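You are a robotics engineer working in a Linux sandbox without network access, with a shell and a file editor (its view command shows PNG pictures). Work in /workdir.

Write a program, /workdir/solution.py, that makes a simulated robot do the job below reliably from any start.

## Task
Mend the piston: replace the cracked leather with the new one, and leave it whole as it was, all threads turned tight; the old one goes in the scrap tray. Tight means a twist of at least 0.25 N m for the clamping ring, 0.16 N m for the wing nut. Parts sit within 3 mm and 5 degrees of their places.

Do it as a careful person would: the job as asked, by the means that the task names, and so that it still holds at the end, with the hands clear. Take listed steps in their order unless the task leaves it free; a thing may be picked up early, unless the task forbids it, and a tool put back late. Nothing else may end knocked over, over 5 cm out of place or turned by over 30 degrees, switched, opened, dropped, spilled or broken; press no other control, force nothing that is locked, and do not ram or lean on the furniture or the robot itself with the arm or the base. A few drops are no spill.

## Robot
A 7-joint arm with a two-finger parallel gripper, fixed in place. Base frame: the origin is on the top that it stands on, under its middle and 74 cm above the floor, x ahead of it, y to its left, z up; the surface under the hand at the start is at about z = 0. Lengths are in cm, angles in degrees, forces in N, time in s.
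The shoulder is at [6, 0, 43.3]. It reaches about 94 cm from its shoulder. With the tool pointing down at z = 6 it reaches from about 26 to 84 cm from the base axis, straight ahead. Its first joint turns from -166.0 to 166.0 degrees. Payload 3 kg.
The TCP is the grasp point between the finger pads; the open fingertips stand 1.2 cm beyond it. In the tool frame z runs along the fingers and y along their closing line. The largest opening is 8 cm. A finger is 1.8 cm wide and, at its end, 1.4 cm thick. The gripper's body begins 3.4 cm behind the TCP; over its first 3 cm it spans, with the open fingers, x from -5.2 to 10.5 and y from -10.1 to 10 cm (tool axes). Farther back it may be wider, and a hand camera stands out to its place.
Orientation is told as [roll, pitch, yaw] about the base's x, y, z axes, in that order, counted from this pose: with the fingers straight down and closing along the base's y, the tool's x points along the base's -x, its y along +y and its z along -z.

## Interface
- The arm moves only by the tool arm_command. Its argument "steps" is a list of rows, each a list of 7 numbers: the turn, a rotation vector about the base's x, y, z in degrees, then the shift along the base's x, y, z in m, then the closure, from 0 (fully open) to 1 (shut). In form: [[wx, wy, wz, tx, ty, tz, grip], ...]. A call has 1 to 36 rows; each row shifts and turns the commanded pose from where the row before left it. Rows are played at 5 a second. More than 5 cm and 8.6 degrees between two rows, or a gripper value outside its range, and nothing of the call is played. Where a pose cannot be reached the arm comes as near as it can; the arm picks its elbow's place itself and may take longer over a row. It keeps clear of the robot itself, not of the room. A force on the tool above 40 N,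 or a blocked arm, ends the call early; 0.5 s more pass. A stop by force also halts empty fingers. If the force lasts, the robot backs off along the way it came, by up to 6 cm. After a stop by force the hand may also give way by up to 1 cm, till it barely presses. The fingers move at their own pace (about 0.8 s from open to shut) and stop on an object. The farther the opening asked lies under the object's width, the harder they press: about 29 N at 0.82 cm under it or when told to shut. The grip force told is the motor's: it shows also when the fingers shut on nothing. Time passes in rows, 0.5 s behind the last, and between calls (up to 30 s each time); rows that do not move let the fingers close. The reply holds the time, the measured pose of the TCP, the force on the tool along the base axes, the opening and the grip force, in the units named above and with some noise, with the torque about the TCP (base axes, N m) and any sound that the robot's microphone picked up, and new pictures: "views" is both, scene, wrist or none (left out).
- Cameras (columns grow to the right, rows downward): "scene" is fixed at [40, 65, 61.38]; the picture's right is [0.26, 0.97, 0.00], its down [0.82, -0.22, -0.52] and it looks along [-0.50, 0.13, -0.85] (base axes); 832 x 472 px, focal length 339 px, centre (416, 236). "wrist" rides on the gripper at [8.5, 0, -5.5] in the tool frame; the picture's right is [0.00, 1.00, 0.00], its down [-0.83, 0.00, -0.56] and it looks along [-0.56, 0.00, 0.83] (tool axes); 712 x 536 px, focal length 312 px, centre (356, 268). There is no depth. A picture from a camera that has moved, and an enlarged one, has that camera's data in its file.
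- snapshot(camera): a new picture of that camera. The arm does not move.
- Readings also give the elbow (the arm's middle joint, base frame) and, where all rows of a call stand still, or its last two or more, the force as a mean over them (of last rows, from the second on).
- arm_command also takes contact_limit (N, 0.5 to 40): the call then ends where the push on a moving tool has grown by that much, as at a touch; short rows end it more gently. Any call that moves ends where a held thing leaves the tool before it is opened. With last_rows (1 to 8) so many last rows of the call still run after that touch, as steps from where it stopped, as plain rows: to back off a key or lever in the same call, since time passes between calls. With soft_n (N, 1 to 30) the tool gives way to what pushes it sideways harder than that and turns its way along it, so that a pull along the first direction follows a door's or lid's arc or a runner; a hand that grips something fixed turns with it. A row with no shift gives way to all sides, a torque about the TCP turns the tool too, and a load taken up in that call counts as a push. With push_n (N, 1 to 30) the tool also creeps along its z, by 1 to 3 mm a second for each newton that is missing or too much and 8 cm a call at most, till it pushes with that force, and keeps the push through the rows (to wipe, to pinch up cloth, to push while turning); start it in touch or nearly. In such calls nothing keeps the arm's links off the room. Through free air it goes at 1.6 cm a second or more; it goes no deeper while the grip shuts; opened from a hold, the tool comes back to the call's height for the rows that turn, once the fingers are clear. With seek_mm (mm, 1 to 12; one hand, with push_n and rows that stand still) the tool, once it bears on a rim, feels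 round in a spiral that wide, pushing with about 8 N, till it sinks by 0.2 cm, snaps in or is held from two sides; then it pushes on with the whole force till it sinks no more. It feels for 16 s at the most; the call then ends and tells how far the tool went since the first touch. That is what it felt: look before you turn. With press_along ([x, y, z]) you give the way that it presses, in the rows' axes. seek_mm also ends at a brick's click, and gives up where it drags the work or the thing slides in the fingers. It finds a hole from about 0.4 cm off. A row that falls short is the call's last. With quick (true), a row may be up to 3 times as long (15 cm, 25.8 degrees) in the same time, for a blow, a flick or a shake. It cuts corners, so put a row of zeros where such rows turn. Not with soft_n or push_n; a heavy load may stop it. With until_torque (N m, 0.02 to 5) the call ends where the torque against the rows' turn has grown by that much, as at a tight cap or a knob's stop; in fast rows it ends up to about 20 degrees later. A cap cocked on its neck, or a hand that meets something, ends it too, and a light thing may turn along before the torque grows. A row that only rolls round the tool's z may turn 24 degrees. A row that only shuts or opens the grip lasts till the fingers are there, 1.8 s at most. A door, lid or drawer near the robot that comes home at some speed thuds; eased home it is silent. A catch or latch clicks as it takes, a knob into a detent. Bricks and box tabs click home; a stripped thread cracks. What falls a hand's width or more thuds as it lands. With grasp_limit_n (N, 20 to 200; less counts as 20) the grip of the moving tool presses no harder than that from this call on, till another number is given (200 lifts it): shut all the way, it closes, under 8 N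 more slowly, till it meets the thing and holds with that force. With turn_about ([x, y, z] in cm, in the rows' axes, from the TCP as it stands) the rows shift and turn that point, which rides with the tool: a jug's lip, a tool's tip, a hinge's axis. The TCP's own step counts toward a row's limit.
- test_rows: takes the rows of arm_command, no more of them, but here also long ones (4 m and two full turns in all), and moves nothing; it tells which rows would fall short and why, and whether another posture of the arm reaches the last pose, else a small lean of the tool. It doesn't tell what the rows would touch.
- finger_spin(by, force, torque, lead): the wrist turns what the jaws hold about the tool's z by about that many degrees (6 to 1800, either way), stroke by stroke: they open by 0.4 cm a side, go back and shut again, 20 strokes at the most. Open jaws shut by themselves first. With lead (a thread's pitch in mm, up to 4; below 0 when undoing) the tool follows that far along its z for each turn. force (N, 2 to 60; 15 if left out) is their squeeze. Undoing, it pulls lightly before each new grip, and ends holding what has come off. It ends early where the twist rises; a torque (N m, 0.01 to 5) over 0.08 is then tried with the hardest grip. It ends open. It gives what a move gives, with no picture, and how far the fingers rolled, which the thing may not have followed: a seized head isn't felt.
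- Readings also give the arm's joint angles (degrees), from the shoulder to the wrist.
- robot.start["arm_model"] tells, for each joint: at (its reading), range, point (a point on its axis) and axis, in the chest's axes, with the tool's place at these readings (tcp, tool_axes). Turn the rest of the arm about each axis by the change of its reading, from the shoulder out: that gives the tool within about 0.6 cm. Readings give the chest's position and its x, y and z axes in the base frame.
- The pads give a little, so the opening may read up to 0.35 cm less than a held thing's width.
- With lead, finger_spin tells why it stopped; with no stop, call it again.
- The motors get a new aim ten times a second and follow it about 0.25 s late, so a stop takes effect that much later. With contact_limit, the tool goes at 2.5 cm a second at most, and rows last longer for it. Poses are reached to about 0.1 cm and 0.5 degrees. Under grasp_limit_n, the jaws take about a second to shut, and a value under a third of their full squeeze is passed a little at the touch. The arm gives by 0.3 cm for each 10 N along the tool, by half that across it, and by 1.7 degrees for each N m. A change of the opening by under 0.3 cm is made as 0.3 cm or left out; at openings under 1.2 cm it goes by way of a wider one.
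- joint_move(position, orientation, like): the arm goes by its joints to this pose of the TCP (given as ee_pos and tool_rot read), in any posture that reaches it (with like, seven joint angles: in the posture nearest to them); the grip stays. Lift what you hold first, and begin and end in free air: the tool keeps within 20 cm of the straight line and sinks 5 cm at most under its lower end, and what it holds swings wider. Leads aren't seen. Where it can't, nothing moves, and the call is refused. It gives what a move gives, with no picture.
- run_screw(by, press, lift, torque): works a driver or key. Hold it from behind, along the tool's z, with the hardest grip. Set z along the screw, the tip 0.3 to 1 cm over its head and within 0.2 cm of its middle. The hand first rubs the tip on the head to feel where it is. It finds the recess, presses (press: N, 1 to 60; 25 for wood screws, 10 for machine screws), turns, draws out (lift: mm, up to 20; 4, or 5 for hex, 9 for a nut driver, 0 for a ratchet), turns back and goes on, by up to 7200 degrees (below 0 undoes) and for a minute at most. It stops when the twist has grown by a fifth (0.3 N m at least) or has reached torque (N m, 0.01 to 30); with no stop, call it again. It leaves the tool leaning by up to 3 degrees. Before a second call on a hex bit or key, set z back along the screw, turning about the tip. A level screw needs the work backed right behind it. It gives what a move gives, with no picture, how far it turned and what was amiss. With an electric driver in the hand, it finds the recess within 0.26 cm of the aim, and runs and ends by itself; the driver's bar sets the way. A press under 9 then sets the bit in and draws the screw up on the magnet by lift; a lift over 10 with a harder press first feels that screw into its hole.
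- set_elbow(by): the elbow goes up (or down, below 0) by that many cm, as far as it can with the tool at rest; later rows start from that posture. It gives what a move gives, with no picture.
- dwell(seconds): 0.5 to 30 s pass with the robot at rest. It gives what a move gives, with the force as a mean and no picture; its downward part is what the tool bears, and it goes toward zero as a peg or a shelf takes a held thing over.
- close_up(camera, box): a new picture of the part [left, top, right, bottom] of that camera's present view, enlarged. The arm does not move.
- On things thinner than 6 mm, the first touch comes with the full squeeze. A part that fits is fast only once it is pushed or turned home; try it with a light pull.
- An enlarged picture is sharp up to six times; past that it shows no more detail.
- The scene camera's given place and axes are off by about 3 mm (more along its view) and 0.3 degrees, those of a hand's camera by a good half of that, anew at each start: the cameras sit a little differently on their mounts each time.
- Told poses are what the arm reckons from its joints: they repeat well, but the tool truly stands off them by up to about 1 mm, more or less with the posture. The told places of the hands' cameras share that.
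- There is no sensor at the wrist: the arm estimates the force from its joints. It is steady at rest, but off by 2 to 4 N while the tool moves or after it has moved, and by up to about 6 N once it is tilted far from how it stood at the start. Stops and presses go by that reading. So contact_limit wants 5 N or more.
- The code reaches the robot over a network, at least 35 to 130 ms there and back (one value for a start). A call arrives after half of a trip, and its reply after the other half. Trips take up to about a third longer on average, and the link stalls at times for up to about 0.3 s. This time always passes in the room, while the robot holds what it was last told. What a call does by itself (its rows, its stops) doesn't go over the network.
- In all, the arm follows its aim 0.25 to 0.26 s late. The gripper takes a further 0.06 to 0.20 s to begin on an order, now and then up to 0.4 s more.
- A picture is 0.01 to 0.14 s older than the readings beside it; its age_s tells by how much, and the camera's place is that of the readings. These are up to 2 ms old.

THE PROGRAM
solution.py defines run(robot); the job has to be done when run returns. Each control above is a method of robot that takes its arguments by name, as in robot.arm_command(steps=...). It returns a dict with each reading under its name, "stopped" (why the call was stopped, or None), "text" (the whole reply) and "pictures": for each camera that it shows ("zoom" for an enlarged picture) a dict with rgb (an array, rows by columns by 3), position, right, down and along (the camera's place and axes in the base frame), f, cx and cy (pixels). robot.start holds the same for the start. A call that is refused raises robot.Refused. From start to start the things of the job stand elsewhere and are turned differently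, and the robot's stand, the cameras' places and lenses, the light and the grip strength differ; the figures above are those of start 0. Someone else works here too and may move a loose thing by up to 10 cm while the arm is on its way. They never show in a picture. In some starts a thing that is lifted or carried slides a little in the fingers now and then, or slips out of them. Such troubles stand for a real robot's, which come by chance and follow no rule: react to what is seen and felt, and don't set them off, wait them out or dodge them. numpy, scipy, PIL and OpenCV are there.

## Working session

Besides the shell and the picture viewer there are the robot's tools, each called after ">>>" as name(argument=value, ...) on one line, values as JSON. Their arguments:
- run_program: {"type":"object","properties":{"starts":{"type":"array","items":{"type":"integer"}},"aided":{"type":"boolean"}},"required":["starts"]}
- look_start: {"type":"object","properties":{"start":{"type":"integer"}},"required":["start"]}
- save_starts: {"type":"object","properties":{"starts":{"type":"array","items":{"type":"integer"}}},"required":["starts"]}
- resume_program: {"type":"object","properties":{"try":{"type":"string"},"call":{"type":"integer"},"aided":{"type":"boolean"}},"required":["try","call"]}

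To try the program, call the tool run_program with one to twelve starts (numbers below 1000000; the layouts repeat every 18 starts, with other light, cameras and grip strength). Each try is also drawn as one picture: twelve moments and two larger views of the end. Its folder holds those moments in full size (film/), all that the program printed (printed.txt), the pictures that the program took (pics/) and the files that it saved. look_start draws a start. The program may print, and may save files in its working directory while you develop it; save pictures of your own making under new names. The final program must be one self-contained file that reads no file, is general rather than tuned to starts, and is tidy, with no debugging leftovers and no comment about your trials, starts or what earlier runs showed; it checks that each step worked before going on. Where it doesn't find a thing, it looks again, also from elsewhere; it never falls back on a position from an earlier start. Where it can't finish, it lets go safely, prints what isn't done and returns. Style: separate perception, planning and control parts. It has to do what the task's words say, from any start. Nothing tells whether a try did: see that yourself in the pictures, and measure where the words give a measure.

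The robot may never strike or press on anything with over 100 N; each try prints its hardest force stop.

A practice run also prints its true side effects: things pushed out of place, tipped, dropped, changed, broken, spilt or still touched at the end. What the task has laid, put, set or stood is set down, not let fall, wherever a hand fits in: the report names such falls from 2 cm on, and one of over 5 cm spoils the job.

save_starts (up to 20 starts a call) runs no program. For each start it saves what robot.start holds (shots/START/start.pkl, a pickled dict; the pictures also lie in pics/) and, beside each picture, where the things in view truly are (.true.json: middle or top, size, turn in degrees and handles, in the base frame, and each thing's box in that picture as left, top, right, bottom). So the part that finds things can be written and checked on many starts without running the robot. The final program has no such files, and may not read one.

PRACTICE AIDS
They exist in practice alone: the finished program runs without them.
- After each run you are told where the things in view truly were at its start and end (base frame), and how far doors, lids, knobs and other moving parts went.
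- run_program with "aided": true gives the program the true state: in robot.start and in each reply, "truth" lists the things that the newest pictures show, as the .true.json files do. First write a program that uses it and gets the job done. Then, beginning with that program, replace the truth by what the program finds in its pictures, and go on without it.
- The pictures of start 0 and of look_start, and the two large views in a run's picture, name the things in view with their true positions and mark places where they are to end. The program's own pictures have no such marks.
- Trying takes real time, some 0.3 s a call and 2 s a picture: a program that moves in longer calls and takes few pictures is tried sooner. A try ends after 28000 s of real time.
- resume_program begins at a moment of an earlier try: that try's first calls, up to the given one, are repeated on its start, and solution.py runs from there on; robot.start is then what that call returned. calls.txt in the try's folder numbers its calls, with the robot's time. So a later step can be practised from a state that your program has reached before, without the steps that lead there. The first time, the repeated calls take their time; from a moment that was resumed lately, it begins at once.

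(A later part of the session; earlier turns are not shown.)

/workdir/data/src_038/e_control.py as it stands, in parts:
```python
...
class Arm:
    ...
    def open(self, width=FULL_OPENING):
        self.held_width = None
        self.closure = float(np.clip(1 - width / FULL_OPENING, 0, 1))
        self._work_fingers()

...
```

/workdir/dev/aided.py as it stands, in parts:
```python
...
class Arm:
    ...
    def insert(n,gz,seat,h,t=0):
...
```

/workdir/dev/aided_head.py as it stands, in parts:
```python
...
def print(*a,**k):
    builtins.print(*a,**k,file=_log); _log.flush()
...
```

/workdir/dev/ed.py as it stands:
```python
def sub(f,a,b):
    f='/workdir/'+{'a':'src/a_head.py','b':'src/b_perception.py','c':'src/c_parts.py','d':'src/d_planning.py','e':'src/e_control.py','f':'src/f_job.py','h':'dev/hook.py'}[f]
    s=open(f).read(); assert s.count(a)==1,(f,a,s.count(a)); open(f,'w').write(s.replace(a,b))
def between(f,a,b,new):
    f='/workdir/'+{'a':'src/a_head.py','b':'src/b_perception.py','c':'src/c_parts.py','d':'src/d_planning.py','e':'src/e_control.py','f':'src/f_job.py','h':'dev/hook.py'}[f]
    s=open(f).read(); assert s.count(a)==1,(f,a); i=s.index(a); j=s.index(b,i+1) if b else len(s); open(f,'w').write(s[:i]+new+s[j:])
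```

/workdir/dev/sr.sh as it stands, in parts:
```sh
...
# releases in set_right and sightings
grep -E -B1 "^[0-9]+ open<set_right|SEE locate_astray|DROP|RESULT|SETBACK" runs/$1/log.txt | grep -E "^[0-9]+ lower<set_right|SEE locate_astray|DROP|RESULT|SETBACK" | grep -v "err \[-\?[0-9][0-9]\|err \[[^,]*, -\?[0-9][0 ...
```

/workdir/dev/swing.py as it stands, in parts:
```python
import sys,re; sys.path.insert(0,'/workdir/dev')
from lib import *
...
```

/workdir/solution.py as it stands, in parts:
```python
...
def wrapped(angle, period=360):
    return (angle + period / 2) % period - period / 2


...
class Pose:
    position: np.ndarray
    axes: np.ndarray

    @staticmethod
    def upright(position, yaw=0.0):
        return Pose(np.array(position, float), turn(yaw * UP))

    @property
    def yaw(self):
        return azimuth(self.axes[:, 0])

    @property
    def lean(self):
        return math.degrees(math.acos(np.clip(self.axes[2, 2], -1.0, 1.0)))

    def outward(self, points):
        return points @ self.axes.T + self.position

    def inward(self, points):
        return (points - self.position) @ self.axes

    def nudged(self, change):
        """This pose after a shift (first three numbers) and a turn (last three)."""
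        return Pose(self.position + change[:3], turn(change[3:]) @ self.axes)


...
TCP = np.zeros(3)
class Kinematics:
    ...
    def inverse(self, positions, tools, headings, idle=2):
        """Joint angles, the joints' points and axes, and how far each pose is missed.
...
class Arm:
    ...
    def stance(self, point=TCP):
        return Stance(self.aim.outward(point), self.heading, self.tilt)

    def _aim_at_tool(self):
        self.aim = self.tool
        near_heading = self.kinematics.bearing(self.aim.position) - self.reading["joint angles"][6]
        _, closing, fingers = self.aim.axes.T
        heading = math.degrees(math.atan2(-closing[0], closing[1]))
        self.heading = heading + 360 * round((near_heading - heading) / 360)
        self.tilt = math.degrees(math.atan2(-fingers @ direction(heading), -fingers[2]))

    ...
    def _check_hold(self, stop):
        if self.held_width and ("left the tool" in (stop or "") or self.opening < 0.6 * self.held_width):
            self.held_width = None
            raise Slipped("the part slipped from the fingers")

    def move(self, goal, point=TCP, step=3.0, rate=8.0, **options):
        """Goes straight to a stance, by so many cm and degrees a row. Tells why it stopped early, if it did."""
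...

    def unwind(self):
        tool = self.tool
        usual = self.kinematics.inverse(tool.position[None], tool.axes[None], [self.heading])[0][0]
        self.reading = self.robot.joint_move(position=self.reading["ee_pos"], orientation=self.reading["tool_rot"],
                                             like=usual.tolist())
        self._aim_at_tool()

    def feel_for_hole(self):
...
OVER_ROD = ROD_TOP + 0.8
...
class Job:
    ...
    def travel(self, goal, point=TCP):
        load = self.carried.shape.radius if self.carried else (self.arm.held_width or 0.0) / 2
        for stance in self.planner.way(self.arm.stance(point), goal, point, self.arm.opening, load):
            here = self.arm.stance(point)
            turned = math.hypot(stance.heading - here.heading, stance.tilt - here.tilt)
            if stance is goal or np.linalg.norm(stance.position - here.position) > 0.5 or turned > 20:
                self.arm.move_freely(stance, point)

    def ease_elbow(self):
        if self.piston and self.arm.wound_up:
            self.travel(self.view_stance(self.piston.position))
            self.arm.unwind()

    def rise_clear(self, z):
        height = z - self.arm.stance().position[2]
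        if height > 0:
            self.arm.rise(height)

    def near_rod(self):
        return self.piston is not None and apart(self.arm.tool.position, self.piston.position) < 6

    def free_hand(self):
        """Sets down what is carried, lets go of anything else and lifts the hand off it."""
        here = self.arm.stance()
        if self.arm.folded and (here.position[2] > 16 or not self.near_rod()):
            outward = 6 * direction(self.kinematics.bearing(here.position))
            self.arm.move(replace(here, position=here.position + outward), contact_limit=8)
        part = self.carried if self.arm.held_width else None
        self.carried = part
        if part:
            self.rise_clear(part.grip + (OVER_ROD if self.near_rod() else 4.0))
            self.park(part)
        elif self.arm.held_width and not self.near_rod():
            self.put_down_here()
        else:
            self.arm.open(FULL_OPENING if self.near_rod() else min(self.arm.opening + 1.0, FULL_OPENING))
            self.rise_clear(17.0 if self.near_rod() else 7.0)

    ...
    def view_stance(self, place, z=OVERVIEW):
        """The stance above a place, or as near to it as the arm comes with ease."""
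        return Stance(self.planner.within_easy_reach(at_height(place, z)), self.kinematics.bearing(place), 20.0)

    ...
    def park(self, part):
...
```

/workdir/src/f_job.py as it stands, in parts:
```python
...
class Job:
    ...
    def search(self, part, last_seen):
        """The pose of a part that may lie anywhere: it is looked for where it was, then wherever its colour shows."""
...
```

```bash
cd /workdir && cp -r src data/src_040 && python3 - <<'EOF'
import sys
sys.path.insert(0,'/workdir/dev')
from ed import *
sub('e','''    @property
    def wound_up(self):
        """Whether the elbow has wandered far round from its usual place."""
        return abs(self.reading["joint angles"][2]) > 50
''','''    @property
    def wound_up(self):
        """Whether the elbow has wandered far round from its usual place."""
        return abs(self.reading["joint angles"][2]) > 50

    @property
    def flipped(self):
        """Whether the wrist has turned over, which leaves it little room to move."""
        return abs(self.reading["joint angles"][4]) > 100
''')
sub('e','''    def unwind(self):
        tool = self.tool
        usual = self.kinematics.inverse(tool.position[None], tool.axes[None], [self.heading])[0][0]
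        self.reading = self.robot.joint_move(position=self.reading["ee_pos"], orientation=self.reading["tool_rot"],
                                             like=usual.tolist())
        self._aim_at_tool()
''','''    def unwind(self, stance):
        """Goes by the joints to a stance, in the usual posture."""
        tool = stance.tool(TCP)
        usual = self.kinematics.inverse(tool.position[None], tool.axes[None], [stance.heading])[0][0]
        self.reading = self.robot.joint_move(position=tool.position.tolist(), like=usual.tolist(),
                                             orientation=[0.0, stance.tilt, wrapped(stance.heading)])
        self._aim_at_tool()
        self._check_hold(self.reading["stopped"])
''')
sub('f','''        if self.piston and self.arm.wound_up:
            self.travel(self.view_stance(self.piston.position))
            self.arm.unwind()
''','''        if self.piston and (self.arm.wound_up or self.arm.flipped):
            aloft = self.view_stance(self.piston.position)
            if self.arm.flipped:
                self.rise_clear(22.0)
            else:
                self.travel(aloft)
            self.arm.unwind(aloft)
''')
sub('f','''            self.rise_clear(part.grip + (OVER_ROD if self.near_rod() else 4.0))
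            self.park(part)
''','''            self.rise_clear(part.grip + (OVER_ROD if self.near_rod() else 4.0))
            self.ease_elbow()
            self.park(part)
''')
EOF
cat src/[a-z]_*.py dev/hook.py dev/stress3.py > solution.py && python3 -c "import solution"; grep -h -o "J \[[^]]*\]" runs/03[5-9]*/log.txt runs/040*/log.txt | tr -d 'J[],' | awk '{a=$5<0?-$5:$5; h[int(a/10)*10]++} END{for(k in h) print k,h[k]}' | sort -n
```

```text
0 7361
10 5291
20 5031
30 3068
40 2491
50 1295
60 409
70 205
80 108
90 87
100 15
110 8
120 11
130 16
140 1
150 2
160 8
```

```bash
cd /workdir && python3 - <<'EOF'
import glob,re
for f in sorted(glob.glob('runs/03[5-9]*/log.txt')+glob.glob('runs/040*/log.txt')):
    if '040_start81' in f: continue
    for l in open(f):
        m=re.search(r'J \[([^]]*)\]',l)
        if m and abs(eval(m.group(1))[4])>95:
            print(f.split('/')[1],re.sub(r' F \[.*?\] Mz \S+','',l)[:150].rstrip())
EOF
```

```text
035_start12 306 move_freely<travel<_travel t 552.8 [79.86, 5.36, 5.89] [0.0, 40.0, -172.5] w 7.49 J [-23, 72, 26, 76, -118, 7, -94]
035_start12 308 move_freely<pick_up<fit t 554.0 [79.76, 5.35, 4.79] [0.0, 39.9, -172.5] w 7.49 J [-23, 73, 26, 75, -119, 7, -93]
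035_start12 309 lower<reach_down<pick_up t 556.8 [79.79, 5.39, 2.34] [0.0, 40.0, -172.0] w 7.49 J [-22, 78, 26, 71, -120, 6, -93]
035_start12 310 lower<reach_down<pick_up t 559.0 [79.79, 5.35, 1.84] [0.0, 40.0, -172.0] w 7.49 J [-22, 78, 26, 70, -121, 6, -93]
035_start12 311 grip<close_on<pick_up t 560.9 [79.79, 5.35, 1.83] [-0.1, 40.0, -172.0] w 5.62 J [-22, 78, 26, 70, -121, 6, -93] held [-0.28, 0.01, 0.98] z0.9 y85.
035_start12 312 rise<pick_up<fit t 563.2 [79.8, 5.38, 5.34] [0.0, 39.9, -171.9] w 5.62 J [-23, 73, 26, 76, -118, 6, -95] held [-0.3, 0.04, 0.98] z4.4 y85.0 t0
035_start4 615 lower<reach_down<grip_as_it_lies t 1133.6 [41.05, -8.11, 1.87] [0.2, -0.1, 53.8] w 6.25 J [-54, 46, 23, 139, -99, 17, 8]
035_start4 616 lower<reach_down<grip_as_it_lies t 1135.8 [41.04, -8.08, 1.4] [0.2, 0.0, 53.8] w 6.25 J [-54, 47, 23, 138, -100, 17, 9]
035_start4 617 grip<close_on<grip_as_it_lies t 1137.5 [41.04, -8.08, 1.4] [0.2, -0.1, 53.8] w 4.84 J [-54, 47, 23, 138, -100, 17, 9] held [-0.6, -0.01, 0.5] z0.9
035_start9 174 move_freely<travel<_travel t 322.0 [35.52, 6.43, 5.31] [-0.1, 0.1, 30.9] w 3.94 J [-7, 35, 3, 146, -114, 2, 79] held [0.08, -0.1, 0.81] z4.5 y31.0
035_start9 176 lower<park<take_off t 324.5 [35.51, 6.44, 2.05] [-0.1, 0.0, 30.9] w 3.94 J [-12, 42, 8, 142, -121, 6, 84] held [0.08, -0.11, 0.85] z1.2 y31.0 t0
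035_start9 177 lower<park<take_off t 327.1 [35.54, 6.44, 1.54] [-0.1, 0.0, 30.9] w 3.94 J [-13, 43, 9, 141, -121, 7, 84] held [0.11, -0.1, 0.74] z0.8 y31.0 t0  i
035_start9 178 open<release<park t 328.1 [35.54, 6.45, 1.54] [-0.1, 0.0, 30.9] w 5.13 J [-13, 43, 9, 141, -121, 7, 84]
035_start9 179 rise<park<take_off t 330.5 [35.48, 6.4, 5.53] [-0.1, 0.0, 30.8] w 5.13 J [-8, 34, 4, 147, -112, 2, 77]
036_start2 123 move_freely<travel<_travel t 198.3 [38.23, 15.75, 16.45] [-0.1, 0.3, 16.3] w 8.0 J [-53, -82, 101, 155, 97, 78, -44]
036_start2 134 move_freely<travel<_travel t 230.0 [41.49, 17.14, 5.5] [0.0, -23.9, 100.9] w 6.29 J [55, 38, -27, 140, 98, 38, -162]
036_start2 135 lower<reach_down<grip_as_it_lies t 233.6 [41.51, 17.17, 2.04] [0.0, -23.8, 100.9] w 6.29 J [53, 44, -25, 136, 102, 39, -166]
036_start2 136 lower<reach_down<grip_as_it_lies t 235.3 [41.5, 17.17, 1.87] [0.0, -23.9, 100.9] w 6.29 J [53, 44, -25, 136, 102, 40, -166]   in row 6: the force
036_start2 137 lower<reach_down<grip_as_it_lies t 236.9 [41.53, 17.17, 1.85] [-0.3, -23.9, 101.1] w 6.29 J [53, 44, -25, 136, 103, 40, -167]   in row 5: the forc
036_start2 138 grip<close_on<grip_as_it_lies t 238.5 [41.53, 17.17, 1.84] [-0.3, -23.9, 101.1] w 4.84 J [53, 44, -25, 136, 103, 40, -167] held [0.4, 0.05, 0.74]
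036_start2 139 rise<set_right<recover t 240.8 [41.48, 17.13, 5.86] [-0.4, -23.9, 101.1] w 4.84 J [54, 37, -27, 141, 97, 38, -163] held [0.38, -0.01, 0.77] z5.0 y
036_start2 305 lower<park<take_off t 573.0 [34.78, 9.47, 2.22] [-0.1, 40.0, -68.2] w 4.93 J [52, 51, -38, 144, 96, 69, -7] held [-0.41, -0.02, 0.72] z1.4 y-38.0
036_start2 306 open<release<park t 574.1 [34.78, 9.48, 2.22] [-0.1, 40.0, -68.2] w 6.15 J [52, 51, -38, 144, 96, 69, -7]
039_start77 318 lower<set_right<recover t 588.0 [40.02, 7.94, 5.63] [-0.4, 84.5, 128.7] w 5.65 J [18, 58, 22, 135, -96, 105, 8] held [0.43, 0.05, 0.62] z6.0 y-139
039_start77 319 lower<set_right<recover t 589.6 [40.02, 7.96, 5.63] [0.3, 84.6, 129.5] w 5.65 J [19, 58, 22, 135, -96, 105, 8] held [0.42, -0.0, 0.56] z6.0 y-138.
039_start77 320 open<set_right<recover t 590.9 [39.95, 7.99, 5.65] [3.0, 84.6, 132.3] w 7.96 J [19, 58, 22, 135, -96, 105, 8]
040_start12 362 move_freely<travel<_travel t 646.1 [80.39, 6.37, 5.77] [-0.2, 40.0, 173.0] w 7.49 J [10, 68, -15, 73, -101, -4, -61]
040_start12 364 move_freely<pick_up<fit t 647.2 [80.41, 6.4, 4.85] [-0.1, 40.0, 173.0] w 7.49 J [10, 70, -15, 71, -102, -4, -60]
040_start12 365 lower<reach_down<pick_up t 650.2 [80.41, 6.32, 2.35] [-0.1, 40.0, 173.5] w 7.49 J [9, 74, -14, 67, -105, -3, -58]
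040_start12 366 lower<reach_down<pick_up t 652.4 [80.4, 6.32, 1.82] [-0.1, 40.0, 173.5] w 7.49 J [8, 74, -14, 66, -105, -3, -58]
040_start12 367 grip<close_on<pick_up t 654.2 [80.4, 6.32, 1.82] [-0.1, 40.0, 173.5] w 5.66 J [8, 74, -14, 66, -105, -3, -58] held [-0.36, -0.01, 0.9] z0.9 y-28.0
040_start12 368 rise<pick_up<fit t 656.6 [80.41, 6.31, 5.33] [-0.1, 40.0, 173.6] w 5.66 J [10, 69, -15, 72, -103, -4, -60] held [-0.3, -0.03, 0.96] z4.4 y-27.0 t0
040_start12 613 move_freely<travel<_travel t 1127.9 [56.49, -3.55, 5.54] [-0.1, -24.1, 7.6] w 6.32 J [14, 43, -11, 120, 133, 10, -132]
040_start12 614 lower<reach_down<grip_as_it_lies t 1131.4 [56.46, -3.58, 2.05] [-0.1, -24.1, 7.6] w 6.32 J [16, 49, -13, 117, 137, 14, -134]
040_start12 615 lower<reach_down<grip_as_it_lies t 1133.6 [56.46, -3.63, 1.54] [-0.1, -24.1, 7.6] w 6.32 J [16, 50, -14, 117, 137, 14, -134]
040_start12 616 grip<close_on<grip_as_it_lies t 1135.1 [56.46, -3.62, 1.55] [-0.1, -24.1, 7.1] w 4.84 J [16, 50, -14, 117, 138, 14, -134] held [-0.06, 0.08, 0.74]
040_start12 617 rise<set_right<recover t 1137.5 [56.47, -3.6, 5.52] [-0.1, -24.1, 7.1] w 4.84 J [14, 43, -11, 120, 134, 10, -132] held [-0.02, 0.06, 0.8] z4.8 y10
040_start12 618 move_freely<travel<_travel t 1138.7 [56.5, -3.6, 6.06] [-0.1, -24.1, 7.1] w 4.84 J [14, 42, -11, 121, 133, 10, -132] held [-0.01, 0.06, 0.73] z5.4
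040_start77 295 move_freely<travel<_travel t 554.4 [39.92, 7.97, 7.83] [1.4, 85.2, 130.6] w 5.69 J [11, 58, 29, 138, -98, 111, 7] held [0.32, 0.0, 0.58] z8.1 y29.
040_start77 296 lower<set_right<recover t 557.8 [39.91, 7.94, 5.57] [-0.6, 84.1, 128.6] w 5.69 J [12, 61, 27, 135, -100, 110, 8] held [0.29, -0.02, 0.56] z5.8 y29
040_start77 297 lower<set_right<recover t 559.3 [39.94, 7.91, 5.57] [0.3, 84.2, 129.6] w 5.69 J [12, 61, 27, 135, -100, 110, 8] held [0.38, -0.02, 0.51] z5.9 y29.
040_start77 298 open<set_right<recover t 560.5 [39.94, 7.96, 5.62] [0.0, 84.5, 129.4] w 8.0 J [12, 61, 27, 135, -100, 110, 8]
040_start77 299 rise<set_right<recover t 563.4 [39.96, 8.04, 10.54] [-0.3, 84.8, 129.0] w 8.0 J [10, 52, 30, 141, -96, 109, 6]
040_start77 300 open<search<recover t 564.2 [39.97, 8.05, 10.52] [-0.3, 84.9, 129.0] w 8.0 J [10, 52, 30, 141, -96, 109, 6]
040_start79 144 move_freely<travel<_travel t 275.4 [50.71, -9.55, 32.92] [0.8, 84.7, 135.0] w 1.96 J [-24, -4, 30, 160, -124, 69, -18] held [-0.14, 0.03, 0.89] z3
040_start79 145 move_freely<travel<_travel t 278.1 [50.59, -9.56, 7.88] [0.2, 85.2, 134.2] w 1.96 J [-17, 53, 19, 141, -137, 104, -3] held [-0.11, 0.01, 0.9] z7.7
040_start79 146 lower<set_right<recover t 281.0 [50.6, -9.59, 5.54] [0.7, 85.1, 134.7] w 1.96 J [-15, 57, 18, 138, -138, 105, -3] held [-0.07, -0.01, 0.86] z5.4 y
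040_start79 147 lower<set_right<recover t 283.2 [50.61, -9.59, 5.08] [0.7, 85.1, 134.7] w 1.96 J [-15, 58, 18, 137, -138, 105, -2] held [-0.11, -0.0, 0.86] z4.9 y
040_start79 148 open<set_right<recover t 284.8 [50.56, -9.58, 5.01] [0.7, 85.1, 134.7] w 7.99 J [-15, 58, 18, 137, -138, 105, -2]
040_start79 149 rise<set_right<recover t 287.6 [50.59, -9.59, 10.0] [1.0, 85.0, 134.9] w 7.99 J [-17, 48, 20, 143, -136, 102, -4]
040_start79 150 open<search<recover t 288.5 [50.61, -9.58, 10.0] [0.8, 85.1, 134.7] w 7.99 J [-17, 48, 20, 143, -136, 102, -4]
040_start79 151 move_freely<travel<_travel t 291.2 [50.6, -9.57, 33.07] [1.1, 85.0, 135.1] w 7.99 J [-23, -4, 29, 160, -124, 70, -18]
040_start80 581 lower<reach_down<grip_as_it_lies t 1077.8 [43.97, 1.96, 2.55] [0.1, 0.3, -4.1] w 3.53 J [-124, -51, 145, 138, 96, 27, -60]
040_start80 582 lower<reach_down<grip_as_it_lies t 1080.0 [43.96, 1.99, 2.01] [0.1, 0.3, -4.1] w 3.53 J [-124, -52, 145, 138, 97, 27, -61]
040_start80 583 grip<close_on<grip_as_it_lies t 1081.2 [43.95, 1.99, 2.03] [-0.1, -0.2, -4.1] w 1.96 J [-124, -52, 145, 138, 98, 27, -62] held [-0.05, 0.01, 0.83]
```

>>> run_program(starts=[81], aided=true)

```text
start 81: the program ran to its end; ended at 1526 s after 790 calls; force stops 0; side effects: none; picture: runs/041_start81/film.png
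truly, at the start (base frame, cm): new leather middle [44.7, 41.0, 0.9], turned -83.0 degrees; valve rubber middle [37.0, 23.0, 9.4], turned 0.0 degrees; valve weight middle [37.0, 23.0, 10.4], turned 0.0 degrees; clamping ring middle [37.0, 23.0, 7.8], turned 0.0 degrees; wing nut middle [37.0, 23.0, 13.0], turned 0.0 degrees; cracked leather middle [37.0, 23.0, 6.9], turned 0.0 degrees; pist scrap top [53.7, 22.0, 0.4], turned -156.0 degrees; scrap tray middle [53.7, 22.0, 1.3], turned -156.0 degrees
truly, at the end (base frame, cm): new leather middle [37.1, 23.0, 6.9], turned -142.0 degrees; valve rubber middle [37.0, 23.0, 9.4], turned 11.0 degrees; valve weight middle [37.0, 23.0, 10.4], turned 0.0 degrees; clamping ring middle [37.0, 23.0, 7.8], turned 91.0 degrees; wing nut middle [37.0, 23.0, 13.0], turned 0.0 degrees; cracked leather middle [53.8, 22.0, 1.3], turned -25.0 degrees; pist scrap top [53.7, 22.0, 0.4], turned -156.0 degrees; scrap tray middle [53.7, 22.0, 1.3], turned -156.0 degrees; parts rest middle [10.0, 20.0, 1.1], turned 0.0 degrees; leaflet middle [4.0, 42.0, 13.3], turned 10.0 degrees
drop wing nut [-1.3, -12.1, 1.2] t 180 call 102
setback 102 let go
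setback 142 the arm was held up: the pose is out of reach
setback 190 the arm was held up: the pose is out of reach
drop valve rubber [9.3, 12.2, 0.3] t 0 call 265
setback 265 let go
drop new leather [4.0, 9.1, 0.9] t 0 call 438
setback 438 let go
setback 499 the clamping ring sits badly in the fingers
The piston has its new leather, and the cracked one is in the scrap tray.
```

```bash
cd /workdir && grep -n "SETBACK\|ELBOW" runs/041_start81/log.txt | cut -c1-170; sed -n '/DROP wing/,/STEP take_off valve weight/p' runs/041_start81/log.txt | sed -E 's/ t [0-9.]+ / /; s/, /,/g; s/move_freely/mf/; s/F \[[^]]*\] Mz [-0-9.]+ //' | cut -c1-160 | head -110
```

```text
103:  !!SETBACK let go [35.8, 10.8, 1.2] yaw 17.0 tilt 180
106:  ELBOW  [0.0, 20.1, 36.3] | contact_force: [-0.8, -0.7, -1.1] | moment: [-0.04, -0.07, 0.03] | gripper_width: 7.96 | grasp_force: 0.0 | joint angles: [35.4, -12.2, 0
142:  !!SETBACK the arm was held up: the pose is out of reach [41.4, 3.5, 32.4] yaw -16.0 tilt 141
153:  ELBOW [-0.1, 20.0, 36.5] | contact_force: [-1.4, -1.5, -0.1] | moment: [0.29, -0.13, 0.12] | gripper_width: 3.18 | grasp_force: 0.0 | joint angles: [34.8, -12.3, 1.
190:  !!SETBACK the arm was held up: the pose is out of reach [41.4, 3.5, 32.5] yaw -17.0 tilt 123
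199:  ELBOW  [-0.2, 19.9, 36.4] | contact_force: [0.2, -0.4, -0.7] | moment: [-0.04, 0.04, -0.04] | gripper_width: 3.18 | grasp_force: 0.0 | joint angles: [36.3, -12.5, 0
268:  !!SETBACK let go [46.4, 35.1, 0.3] yaw -35.0 tilt 0
294:  ELBOW t: [0.1, 20.1, 36.4] | contact_force: [-0.7, -2.0, -1.4] | moment: [0.1, 0.14, 0.15] | gripper_width: 7.99 | grasp_force: 0.1 | joint angles: [34.9, -12.2, 1.
442:  !!SETBACK let go [41.1, 32.0, 0.9] yaw -109.0 tilt 0
501:  !!SETBACK the clamping ring sits badly in the fingers [37.0, 22.9, 14.9] yaw 95.0 tilt 0
DROP wing nut {'name': 'wing nut','centre': [35.8,10.8,1.2],'size': [5.0,2.0,2.4],'yaw': 17.0,'tilt': 180,'foot_top_z': [0.0,2.4]}
  !!SETBACK let go [35.8,10.8,1.2] yaw 17.0 tilt 180
103 open<free_hand<_attempt [37.06,22.98,38.0] [0.2,20.0,36.4] w 7.96 J [-42,-42,70,135,32,86,-30]   
104 mf<travel<_travel [37.06,22.98,38.01] [0.2,20.0,36.4] w 7.96 J [-42,-42,70,135,32,86,-30]   
  ELBOW  [0.0,20.1,36.3] | contact_force: [-0.8,-0.7,-1.1] | moment: [-0.04,-0.07,0.03] | gripper_width: 7.96 | grasp_force: 0.0 | joint angles: [35.4,-12.2,0.9
105 unwind<ease_elbow<_attempt [37.09,22.97,37.98] [0.0,20.1,36.3] w 7.96 J [35,-12,1,138,0,75,0]   
STEP take_off wing nut
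106 mf<travel<_travel [37.08,22.94,38.0] [0.0,0.1,36.3] w 7.96 J [35,-25,1,152,1,53,0]   
107 mf<travel<_travel [37.04,22.9,17.49] [0.1,-0.2,36.3] w 7.96 J [34,8,2,158,-1,14,1]   
  SEE locate_on_rod wing nut q 0.45 at [37.06,22.94,11.45] yaw 43 lean 0.0 err [1.26,12.14,11.45] true tilt 180 yaw 17.0 pic 108 0.1s
109 mf<travel<_travel [37.05,22.89,17.44] [0.1,-0.1,136.5] w 7.96 J [16,8,18,158,-10,14,-93]   
110 mf<travel<_travel [37.05,22.9,17.45] [0.1,-0.1,136.3] w 7.96 J [16,8,18,158,-10,14,-92]   
  SEE locate_on_rod wing nut q 0.47 at [37.06,22.94,11.43] yaw 132 lean 0.0 err [1.26,12.14,11.43] true tilt 180 yaw 17.0 pic 111 0.1s
112 open<search<recover [37.05,22.9,17.45] [0.1,-0.1,136.3] w 7.96 J [16,8,18,158,-10,14,-92]   
113 mf<travel<_travel [36.94,22.97,38.03] [-0.1,-0.1,136.3] w 7.96 J [20,-26,16,152,9,53,-107]   
114 mf<travel<_travel [38.71,24.11,37.98] [-0.2,20.0,36.3] w 7.96 J [0,-11,35,134,5,75,-5]   
115 mf<travel<_travel [38.7,24.1,37.99] [-0.1,20.0,36.6] w 7.96 J [0,-11,35,134,5,75,-5]   
117 mf<travel<_travel [32.83,42.23,38.0] [-0.1,20.2,57.6] w 7.96 J [9,10,51,115,-7,79,6]   
118 mf<travel<_travel [32.84,42.19,38.02] [0.0,20.2,57.6] w 7.96 J [9,10,50,115,-7,79,6]   
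120 mf<travel<_travel [54.73,36.03,37.96] [0.1,20.0,36.5] w 7.96 J [8,30,36,88,-15,88,10]   
121 mf<travel<_travel [54.72,36.01,38.07] [0.0,20.0,36.5] w 7.96 J [8,30,36,88,-15,88,10]   
123 mf<travel<_travel [50.51,7.89,38.02] [0.3,19.9,10.4] w 7.96 J [-15,-2,24,125,1,76,-1]   
124 mf<travel<_travel [50.62,8.05,38.04] [0.2,19.9,10.4] w 7.96 J [-14,-1,25,125,1,76,-1]   
126 mf<travel<_travel [43.78,14.98,38.07] [-0.5,24.8,29.8] w 7.96 J [-8,-7,30,131,0,80,-8]   
127 mf<travel<_travel [43.81,14.94,16.46] [0.1,25.1,30.0] w 7.96 J [-8,22,29,136,-18,51,6]   
129 mf<travel<_travel [38.72,8.91,16.43] [-0.1,0.1,150.3] w 7.96 J [-37,9,43,164,-35,11,-110]   
130 mf<travel<_travel [38.68,8.91,16.54] [-0.1,0.1,150.2] w 7.96 J [-38,9,44,164,-34,11,-111]   
  SEE locate_astray wing nut q 0.73 at [35.89,10.7,2.37] yaw 18 lean 180.0 err [0.09,-0.1,-0.03] true tilt 180 yaw 17.0 pic 131 10.8s
132 open<grip_as_it_lies<set_right [38.68,8.91,16.53] [-0.1,0.1,150.2] w 3.51 J [-38,9,44,164,-34,11,-111]   
133 mf<travel<_travel [35.87,10.65,16.53] [0.2,-12.0,-155.4] w 3.51 J [-56,15,67,161,-35,30,-160]   
134 mf<travel<_travel [35.75,10.7,6.05] [0.2,-12.1,-155.6] w 3.51 J [-27,36,30,150,-69,24,-135]   
135 lower<reach_down<grip_as_it_lies [35.76,10.68,2.59] [0.2,-12.0,-155.6] w 3.51 J [-22,43,25,145,-76,23,-129]   
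136 lower<reach_down<grip_as_it_lies [35.75,10.66,2.12] [0.1,-11.9,-155.6] w 3.51 J [-22,44,24,145,-77,23,-129]   
137 grip<close_on<grip_as_it_lies [35.74,10.67,2.12] [0.0,-11.9,-155.2] w 2.0 J [-22,44,24,145,-77,23,-129] held [0.34,0.04,0.87] z1.2 y18.0 t180  
138 rise<set_right<recover [35.71,10.65,6.1] [0.0,-11.9,-155.2] w 2.0 J [-26,36,30,150,-68,24,-135] held [0.29,-0.01,0.86] z5.2 y18.0 t180  
  !!MOVED wing nut [35.8 10.7  5.2] -> [35.8 10.6 32.1] tilt 180
139 mf<travel<_travel [35.69,10.58,33.04] [-0.3,-12.1,-155.2] w 2.0 J [-109,40,128,157,-32,68,-158] held [0.3,0.03,0.9] z32.1 y18.0 t180  
140 mf<travel<_travel [39.84,12.26,33.01] [0.0,0.0,-155.2] w 1.96 J [-109,38,126,158,-38,54,-156] held [0.29,-0.02,0.81] z32.2 y22.0 t168  
141 mf<travel<_travel [41.82,3.78,32.94] [0.2,0.0,167.2] w 1.96 J [-124,37,127,158,-37,53,-133] held [0.29,0.01,0.84] z32.1 y-15.0 t168  
142 mf<travel<_travel [40.76,3.69,33.03] [-0.1,27.1,167.0] w 1.96 J [-142,42,138,172,-72,33,-108] held [0.31,0.04,0.86] z32.4 y-16.0 t141 !!SHORT 
  !!SETBACK the arm was held up: the pose is out of reach [41.4,3.5,32.4] yaw -16.0 tilt 141
143 free_hand<_attempt<<module> [46.75,4.33,32.98] [-0.1,27.1,167.0] w 1.96 J [-130,30,129,161,-73,29,-106] held [0.28,-0.02,0.91] z32.3 y-16.0 t141  
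144 lower<put_down_here<free_hand [46.78,4.3,15.8] [-0.1,27.1,166.9] w 1.96 J [-150,-19,156,141,-155,4,-4] held [0.28,-0.04,0.82] z15.2 y-16.0 t141  
145 lower<put_down_here<free_hand [46.77,4.57,4.18] [1.4,27.5,167.1] w 1.96 J [-153,-40,164,133,-163,16,13] held [0.26,0.0,0.9] z3.5 y-16.0 t141 !!SHORT 
146 lower<put_down_here<free_hand [46.79,4.71,3.04] [0.9,27.7,166.4] w 1.96 J [-152,-42,164,132,-164,17,15] held [0.27,0.05,0.87] z2.4 y-16.0 t140  
147 lower<put_down_here<free_hand [46.72,4.76,2.96] [0.9,27.7,166.4] w 1.96 J [-152,-42,164,132,-164,17,15] held [0.31,-0.02,0.91] z2.3 y-16.0 t140  in row 4: t
148 lower<put_down_here<free_hand [46.72,4.76,2.96] [0.9,27.7,166.4] w 1.96 J [-152,-42,164,132,-164,17,15] held [0.31,-0.02,0.91] z2.3 y-16.0 t141  in row 5: t
  !!MOVED wing nut [47.4  4.6  2.3] -> [48.7  4.2  1.2] tilt 180
149 open<release<put_down_here [46.73,4.76,2.96] [0.9,27.7,166.4] w 3.18 J [-152,-42,164,132,-164,17,15]   
150 rise<rise_clear<put_down_here [46.71,4.77,16.84] [0.9,27.7,166.4] w 3.18 J [-135,-20,143,140,-157,2,4]   
151 rise<rise_clear<ease_elbow [46.73,4.79,21.89] [0.9,27.7,166.4] w 3.18 J [-115,-16,119,143,-144,-5,-14]   
  ELBOW [-0.1,20.0,36.5] | contact_force: [-1.4,-1.5,-0.1] | moment: [0.29,-0.13,0.12] | gripper_width: 3.18 | grasp_force: 0.0 | joint angles: [34.8,-12.3,1.7,
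152 unwind<ease_elbow<_attempt [37.03,22.97,37.97] [-0.1,20.0,36.5] w 3.18 J [35,-12,2,138,0,75,0]   
STEP take_off wing nut
153 mf<travel<_travel [37.03,22.88,37.95] [0.1,0.1,36.5] w 3.18 J [35,-25,2,152,1,53,-1]   
154 mf<travel<_travel [37.15,22.9,17.5] [0.1,0.1,36.5] w 3.18 J [34,8,2,158,-1,14,1]   
  SEE locate_on_rod wing nut q 0.46 at [37.06,22.94,11.39] yaw 42 lean 0.0 err [-11.64,18.74,11.39] true tilt 180 yaw -16.0 pic 155 0.1s
156 mf<travel<_travel [37.05,22.9,22.0] [0.1,0.0,36.6] w 3.18 J [33,-1,3,159,0,22,0]   
157 mf<travel<_travel [37.1,22.88,21.98] [0.0,-0.3,136.5] w 3.18 J [34,-1,2,159,1,22,-101]   
158 mf<travel<_travel [37.07,22.95,17.49] [-0.1,0.2,136.3] w 3.18 J [34,8,2,158,-2,14,-98]   
  SEE locate_on_rod wing nut q 0.46 at [37.06,22.94,11.49] yaw 133 lean 0.0 err [-11.64,18.74,11.49] true tilt 180 yaw -16.0 pic 159 0.1s
160 open<search<recover [37.07,22.93,17.49] [-0.1,0.2,136.2] w 7.99 J [34,8,2,158,-2,14,-98]   
161 mf<travel<_travel [36.98,22.9,38.03] [0.0,-0.1,136.6] w 7.99 J [37,-25,-1,152,0,53,-100]   
162 mf<travel<_travel [38.83,24.14,37.99] [0.0,20.1,36.3] w 7.99 J [21,-9,15,134,2,75,-2]   
163 mf<travel<_travel [38.64,24.12,37.98] [0.0,20.1,36.5] w 7.99 J [21,-9,15,134,2,75,-2]   
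165 mf<travel<_travel [32.75,42.26,37.99] [-0.2,20.0,57.7] w 7.99 J [32,8,27,115,-3,78,2]   
166 mf<travel<_travel [32.84,42.14,37.98] [-0.1,19.9,57.6] w 7.99 J [32,7,27,115,-3,78,2]   
168 mf<travel<_travel [54.78,35.99,37.99] [0.3,20.0,36.7] w 7.99 J [23,26,16,88,-6,87,4]   
169 mf<travel<_travel [54.79,35.96,37.94] [0.2,20.0,36.2] w 7.99 J [23,26,16,88,-6,86,4]   
171 mf<travel<_travel [50.55,8.02,38.0] [0.2,19.8,10.4] w 7.99 J [6,-1,4,125,0,76,0]   
172 mf<travel<_travel [50.57,8.07,38.0] [0.1,19.9,10.4] w 7.99 J [6,-1,4,125,0,76,0]   
174 mf<travel<_travel [46.56,1.74,37.96] [-0.1,0.1,35.6] w 7.99 J [6,-21,-3,149,-2,52,-32]   
175 mf<travel<_travel [46.64,1.74,16.54] [-0.1,0.1,35.5] w 7.99 J [6,12,-3,154,2,14,-34]   
177 mf<travel<_travel [51.49,1.72,16.48] [-0.1,0.1,145.7] w 7.99 J [-19,18,18,145,-17,19,-131]   
178 mf<travel<_travel [51.48,1.73,16.49] [-0.1,0.1,145.5] w 7.99 J [-19,18,18,145,-17,19,-131]   
  SEE locate_astray wing nut q 0.73 at [48.71,4.2,2.44] yaw -16 lean 180.0 err [0.01,0.0,0.04] true tilt 180 yaw -16.0 pic 179 11.0s
180 open<grip_as_it_lies<set_right [51.48,1.73,16.49] [-0.1,0.1,145.5] w 3.48 J [-19,18,18,145,-17,19,-131]   
181 mf<travel<_travel [48.61,4.21,16.55] [0.1,-24.3,166.5] w 3.48 J [-26,24,28,134,-6,49,-159]   
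182 mf<travel<_travel [48.65,4.2,6.11] [0.0,-24.0,166.5] w 3.48 J [-22,40,22,129,-14,38,-155]   
183 lower<reach_down<grip_as_it_lies [48.64,4.26,2.7] [0.0,-23.9,166.5] w 3.48 J [-20,45,20,126,-16,35,-154]   
184 lower<reach_down<grip_as_it_lies [48.68,4.23,2.18] [0.0,-23.9,166.4] w 3.48 J [-20,46,19,126,-17,35,-154]   
185 grip<close_on<grip_as_it_lies [48.68,4.23,2.18] [0.0,-23.9,166.4] w 1.96 J [-20,46,19,126,-17,35,-154] held [0.42,0.02,0.89] z1.2 y-16.0 t180  
186 rise<set_right<recover [48.6,4.25,6.14] [0.0,-23.9,166.4] w 1.96 J [-22,40,22,129,-15,38,-154] held [0.39,0.05,0.85] z5.2 y-16.0 t180  
  !!MOVED wing nut [48.6  4.2  5.2] -> [48.6  4.3 32. ] tilt 180
187 mf<travel<_travel [48.6,4.28,32.98] [0.0,-23.9,166.4] w 1.96 J [-30,1,33,131,7,71,-167] held [0.39,-0.02,0.9] z32.0 y-16.0 t180  
188 mf<travel<_travel [48.72,4.18,33.02] [0.0,-0.1,166.6] w 1.96 J [-27,-14,34,148,11,44,-169] held [0.39,-0.01,0.92] z32.1 y-16.0 t156  
189 mf<travel<_travel [41.73,3.75,32.99] [-0.1,0.0,167.1] w 1.96 J [-22,-28,30,160,19,46,-176] held [0.37,-0.03,0.89] z32.1 y-15.0 t156  
190 mf<travel<_travel [40.6,3.7,33.0] [0.0,32.9,167.0] w 1.96 J [29,-38,-34,174,-81,25,-100] held [0.42,0.01,0.87] z32.5 y-17.0 t123 !!SHORT 
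  !!SETBACK the arm was held up: the pose is out of reach [41.4,3.5,32.5] yaw -17.0 tilt 123
191 free_hand<_attempt<<module> [46.47,4.28,32.99] [0.1,32.9,167.0] w 1.96 J [34,-24,-36,163,-81,19,-96] held [0.39,-0.01,0.96] z32.4 y-17.0 t123  
192 lower<put_down_here<free_hand [46.54,4.34,15.51] [0.0,32.9,167.0] w 1.96 J [31,18,-24,145,-155,13,-3] held [0.37,-0.03,0.85] z15.0 y-17.0 t123  
193 lower<put_down_here<free_hand [46.53,4.26,3.06] [0.0,32.9,166.9] w 1.96 J [24,40,-12,136,-162,26,11] held [0.36,-0.02,0.9] z2.5 y-17.0 t123  in row 25: the 
194 lower<put_down_here<free_hand [46.52,4.27,3.05] [0.0,32.8,167.0] w 1.96 J [23,40,-12,136,-162,26,11] held [0.37,-0.01,0.89] z2.5 y-17.0 t123  in row 5: the 
  !!MOVED wing nut [47.3  4.1  2.5] -> [42.9  5.3  1.2] tilt 0
195 open<release<put_down_here [46.52,4.27,3.05] [0.0,32.8,167.0] w 3.18 J [23,40,-12,136,-162,26,11]   
196 rise<rise_clear<put_down_here [46.5,4.32,17.04] [0.0,32.9,167.0] w 3.18 J [31,15,-24,146,-151,12,-8]   
197 rise<rise_clear<ease_elbow [46.52,4.32,22.01] [0.0,32.8,167.0] w 3.18 J [36,5,-34,150,-134,8,-31]   
  ELBOW  [-0.2,19.9,36.4] | contact_force: [0.2,-0.4,-0.7] | moment: [-0.04,0.04,-0.04] | gripper_width: 3.18 | grasp_force: 0.0 | joint angles: [36.3,-12.5,0.3
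198 unwind<ease_elbow<_attempt [36.98,23.0,38.05] [-0.2,19.9,36.4] w 3.18 J [36,-12,0,138,0,75,0]   
STEP take_off wing nut
199 mf<travel<_travel [37.11,22.84,17.45] [0.0,0.2,36.5] w 3.18 J [35,8,1,158,0,14,0]   
  SEE locate_on_rod wing nut q 0.44 at [37.06,22.94,11.45] yaw 43 lean 0.0 err [-5.84,17.64,11.45] true tilt 0 yaw 166.0 pic 200 0.1s
201 mf<travel<_travel [37.09,22.89,21.98] [0.1,0.1,36.5] w 3.18 J [35,-1,1,159,0,22,0]   
202 mf<travel<_travel [37.15,22.9,21.95] [0.2,0.1,136.5] w 3.18 J [36,-1,1,159,0,23,-100]   
203 mf<travel<_travel [37.12,22.91,17.49] [0.0,0.0,136.5] w 3.18 J [35,8,1,158,-1,14,-100]   
  SEE locate_on_rod wing nut q 0.46 at [37.06,22.94,11.49] yaw 132 lean 0.0 err [-5.84,17.64,11.49] true tilt 0 yaw 166.0 pic 204 0.1s
205 open<search<recover [37.12,22.9,17.49] [0.0,0.0,136.4] w 7.99 J [35,8,1,158,-1,14,-100]   
206 mf<travel<_travel [37.0,22.87,37.96] [0.0,0.0,136.4] w 7.99 J [37,-25,-1,152,0,53,-100]   
207 mf<travel<_travel [38.67,24.0,37.93] [0.1,19.7,36.3] w 7.99 J [21,-10,15,134,2,74,-2]   
208 mf<travel<_travel [38.67,24.16,37.93] [0.0,20.2,36.4] w 7.99 J [21,-9,15,134,2,75,-2]   
```

```bash
cd /workdir && cat dev/swing.py | head -40; ls runs/041_start81 | head -30; ls shots | head -30; grep -n "class Survey" -A62 src/b_perception.py src/c_parts.py | cut -d- -f3- | cut -c1-140
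```

```text
import sys,re; sys.path.insert(0,'/workdir/dev')
from lib import *
start=pickle.load(open(sorted(glob.glob('shots/*/start.pkl'))[0],'rb')); K=Kinematics(start)
rows=[]
for d in sorted(glob.glob('runs/03[0-9]_*')):
    try: L=open(d+'/log.txt').readlines()
    except: continue
    for l in L:
        m=re.match(r'(\d+) (\S+) t \S+ (\[.*?\]) (\[.*?\]).* J (\[.*?\])',l)
        if m and m[2].startswith('lower') and abs(eval(m[4])[1])>42 or m and m[2].startswith('open<set_right') and abs(eval(m[4])[1])>35:
            rows.append((d[5:],m[1],eval(m[3]),eval(m[4]),eval(m[5])))
last=None
for d,c,p,r,J in rows:
    if last and last[0]==d and int(c)-last[1]<4: last=(d,int(c)); continue
    last=(d,int(c))
    p=np.array(p); b=K.bearing(p); h=r[2]+360*round((b-J[6]-r[2])/360); R=tool_axes(h,r[1])
    a,P,A,m=K.inverse(p[None],R[None],[h]); a,P,A,m=K.inverse(p[None],R[None],[h],4); P2,A2,_,_=K.forward(np.array([J],float))
    f=lambda P,A:(P[:,4:5]+Planner.FOREARM[:,:2]@np.stack([P[:,3]-P[:,4],A[:,5]],1))[0]
    print(d,c,'rel',round(h-b),'tilt',round(r[1]),'reach',round(apart(p,K.shoulder)),'real',J[2:6],'model',a[0,2:6].round().astype(int).tolist(),'ball shift',np.linalg.norm(f(P,A)-f(P2,A2),axis=1).round()[[0,3,7,8,9]], 'dz',(f(P2,A2)-f(P,A))[[0,3,7,8,9],2].round())
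calls.txt
cap_000_locate_piston.pkl
cap_003_locate_new.pkl
cap_003_locate_piston.pkl
cap_003_locate_tray_tray.pkl
cap_015_locate_piston.pkl
cap_032_locate_on_rod_nut.pkl
cap_108_locate_on_rod_nut.pkl
cap_111_locate_on_rod_nut.pkl
cap_131_locate_astray_nut.pkl
cap_155_locate_on_rod_nut.pkl
cap_159_locate_on_rod_nut.pkl
cap_179_locate_astray_nut.pkl
cap_200_locate_on_rod_nut.pkl
cap_204_locate_on_rod_nut.pkl
cap_224_locate_astray_nut.pkl
cap_228_locate_on_rod_weight.pkl
cap_239_locate_held_weight.pkl
cap_247_locate_on_rod_rubber.pkl
cap_268_locate_on_rod_rubber.pkl
cap_271_locate_on_rod_rubber.pkl
cap_291_locate_astray_rubber.pkl
cap_298_locate_on_rod_ring.pkl
cap_388_locate_held_ring.pkl
cap_396_locate_on_rod_cracked.pkl
cap_408_locate_tray_tray.pkl
cap_418_locate_tray_tray.pkl
cap_423_locate_new.pkl
cap_441_locate_on_rod_new.pkl
cap_444_locate_on_rod_new.pkl
0
1
10
11
12
13
14
15
16
17
2
3
4
5
6
7
8
9
src/c_parts.py:163:class Survey:
    """What pictures from above tell of the piston's surroundings: bare table, and tall things.

    Space is clear wherever some picture looks through it onto the table or onto something low.
    """

    REACH, HEIGHT = 55, 30

    def __init__(self, pictures, piston):
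        self.corner = at_height(piston, 0) - (self.REACH, self.REACH, 0)
        cells = at_height(piston, 0) + grid(span(self.REACH, 1), span(self.REACH, 1), np.arange(self.HEIGHT + 1))
        clear, covered = np.zeros((2, *cells.shape[:3]), bool)
        wood, sightings = np.zeros((2, *cells.shape[:2]))
        for picture in pictures:
            pixels = picture.project(cells)
            shown = picture.shows(pixels)
            tall = picture.sample(self._tall_things(picture, piston), pixels) > 0.5
            clear |= shown & ~tall
            covered |= shown & tall
            in_sight = (shown & ~tall)[:, :, 0]
            wood += in_sight * picture.sample(likeness(picture.colour, WOOD), pixels[:, :, 0])
            sightings += in_sight
        footing = ndimage.binary_opening((covered & ~clear)[:, :, 0], iterations=1)
        footing = ndimage.binary_dilation(footing, iterations=1)
        self._to_tall = ndimage.distance_transform_edt(clear | ~footing[:, :, None]) - 0.5
        bare = ndimage.median_filter(wood > 0.6 * sightings, 3)
        self._to_not_bare = ndimage.distance_transform_edt(np.pad(bare, 1))[1:-1, 1:-1] - 0.5
        self._table = cells[:, :, 0, :2]

    @staticmethod
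    def _tall_things(picture, piston):
        low = (likeness(picture.colour, WARM + BLUE) > 0.5) | picture.hull(piston + PISTON_HULL)
        low = cv2.morphologyEx(low.astype(np.uint8), cv2.MORPH_CLOSE, np.ones((5, 5), np.uint8))
        _, labels, stats, _ = cv2.connectedComponentsWithStats(low)
        drawn_on_something = stats[labels, cv2.CC_STAT_AREA] < 0.03 * low.size
        return ((low == 0) | drawn_on_something).astype(np.float32)

    def _look_up(self, field, points):
        index = np.moveaxis((points - self.corner)[..., :field.ndim], -1, 0)
        return ndimage.map_coordinates(field, index, order=1, mode="nearest")

    def room(self, points):
        """The distance from each point to the nearest tall thing."""
        return np.hypot(self._look_up(self._to_tall, points).clip(0), (points[..., 2] - self.HEIGHT).clip(0))

    def bare(self, points):
        """The radius of bare table round each point."""
        return self._look_up(self._to_not_bare, points)

    def mark_taken(self, points):
        """Counts the table as not bare under these points."""
        distance = np.linalg.norm(self._table[:, :, None] - points[:, :2], axis=-1).min(-1)
        self._to_not_bare = np.minimum(self._to_not_bare, distance - 1.0)
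```

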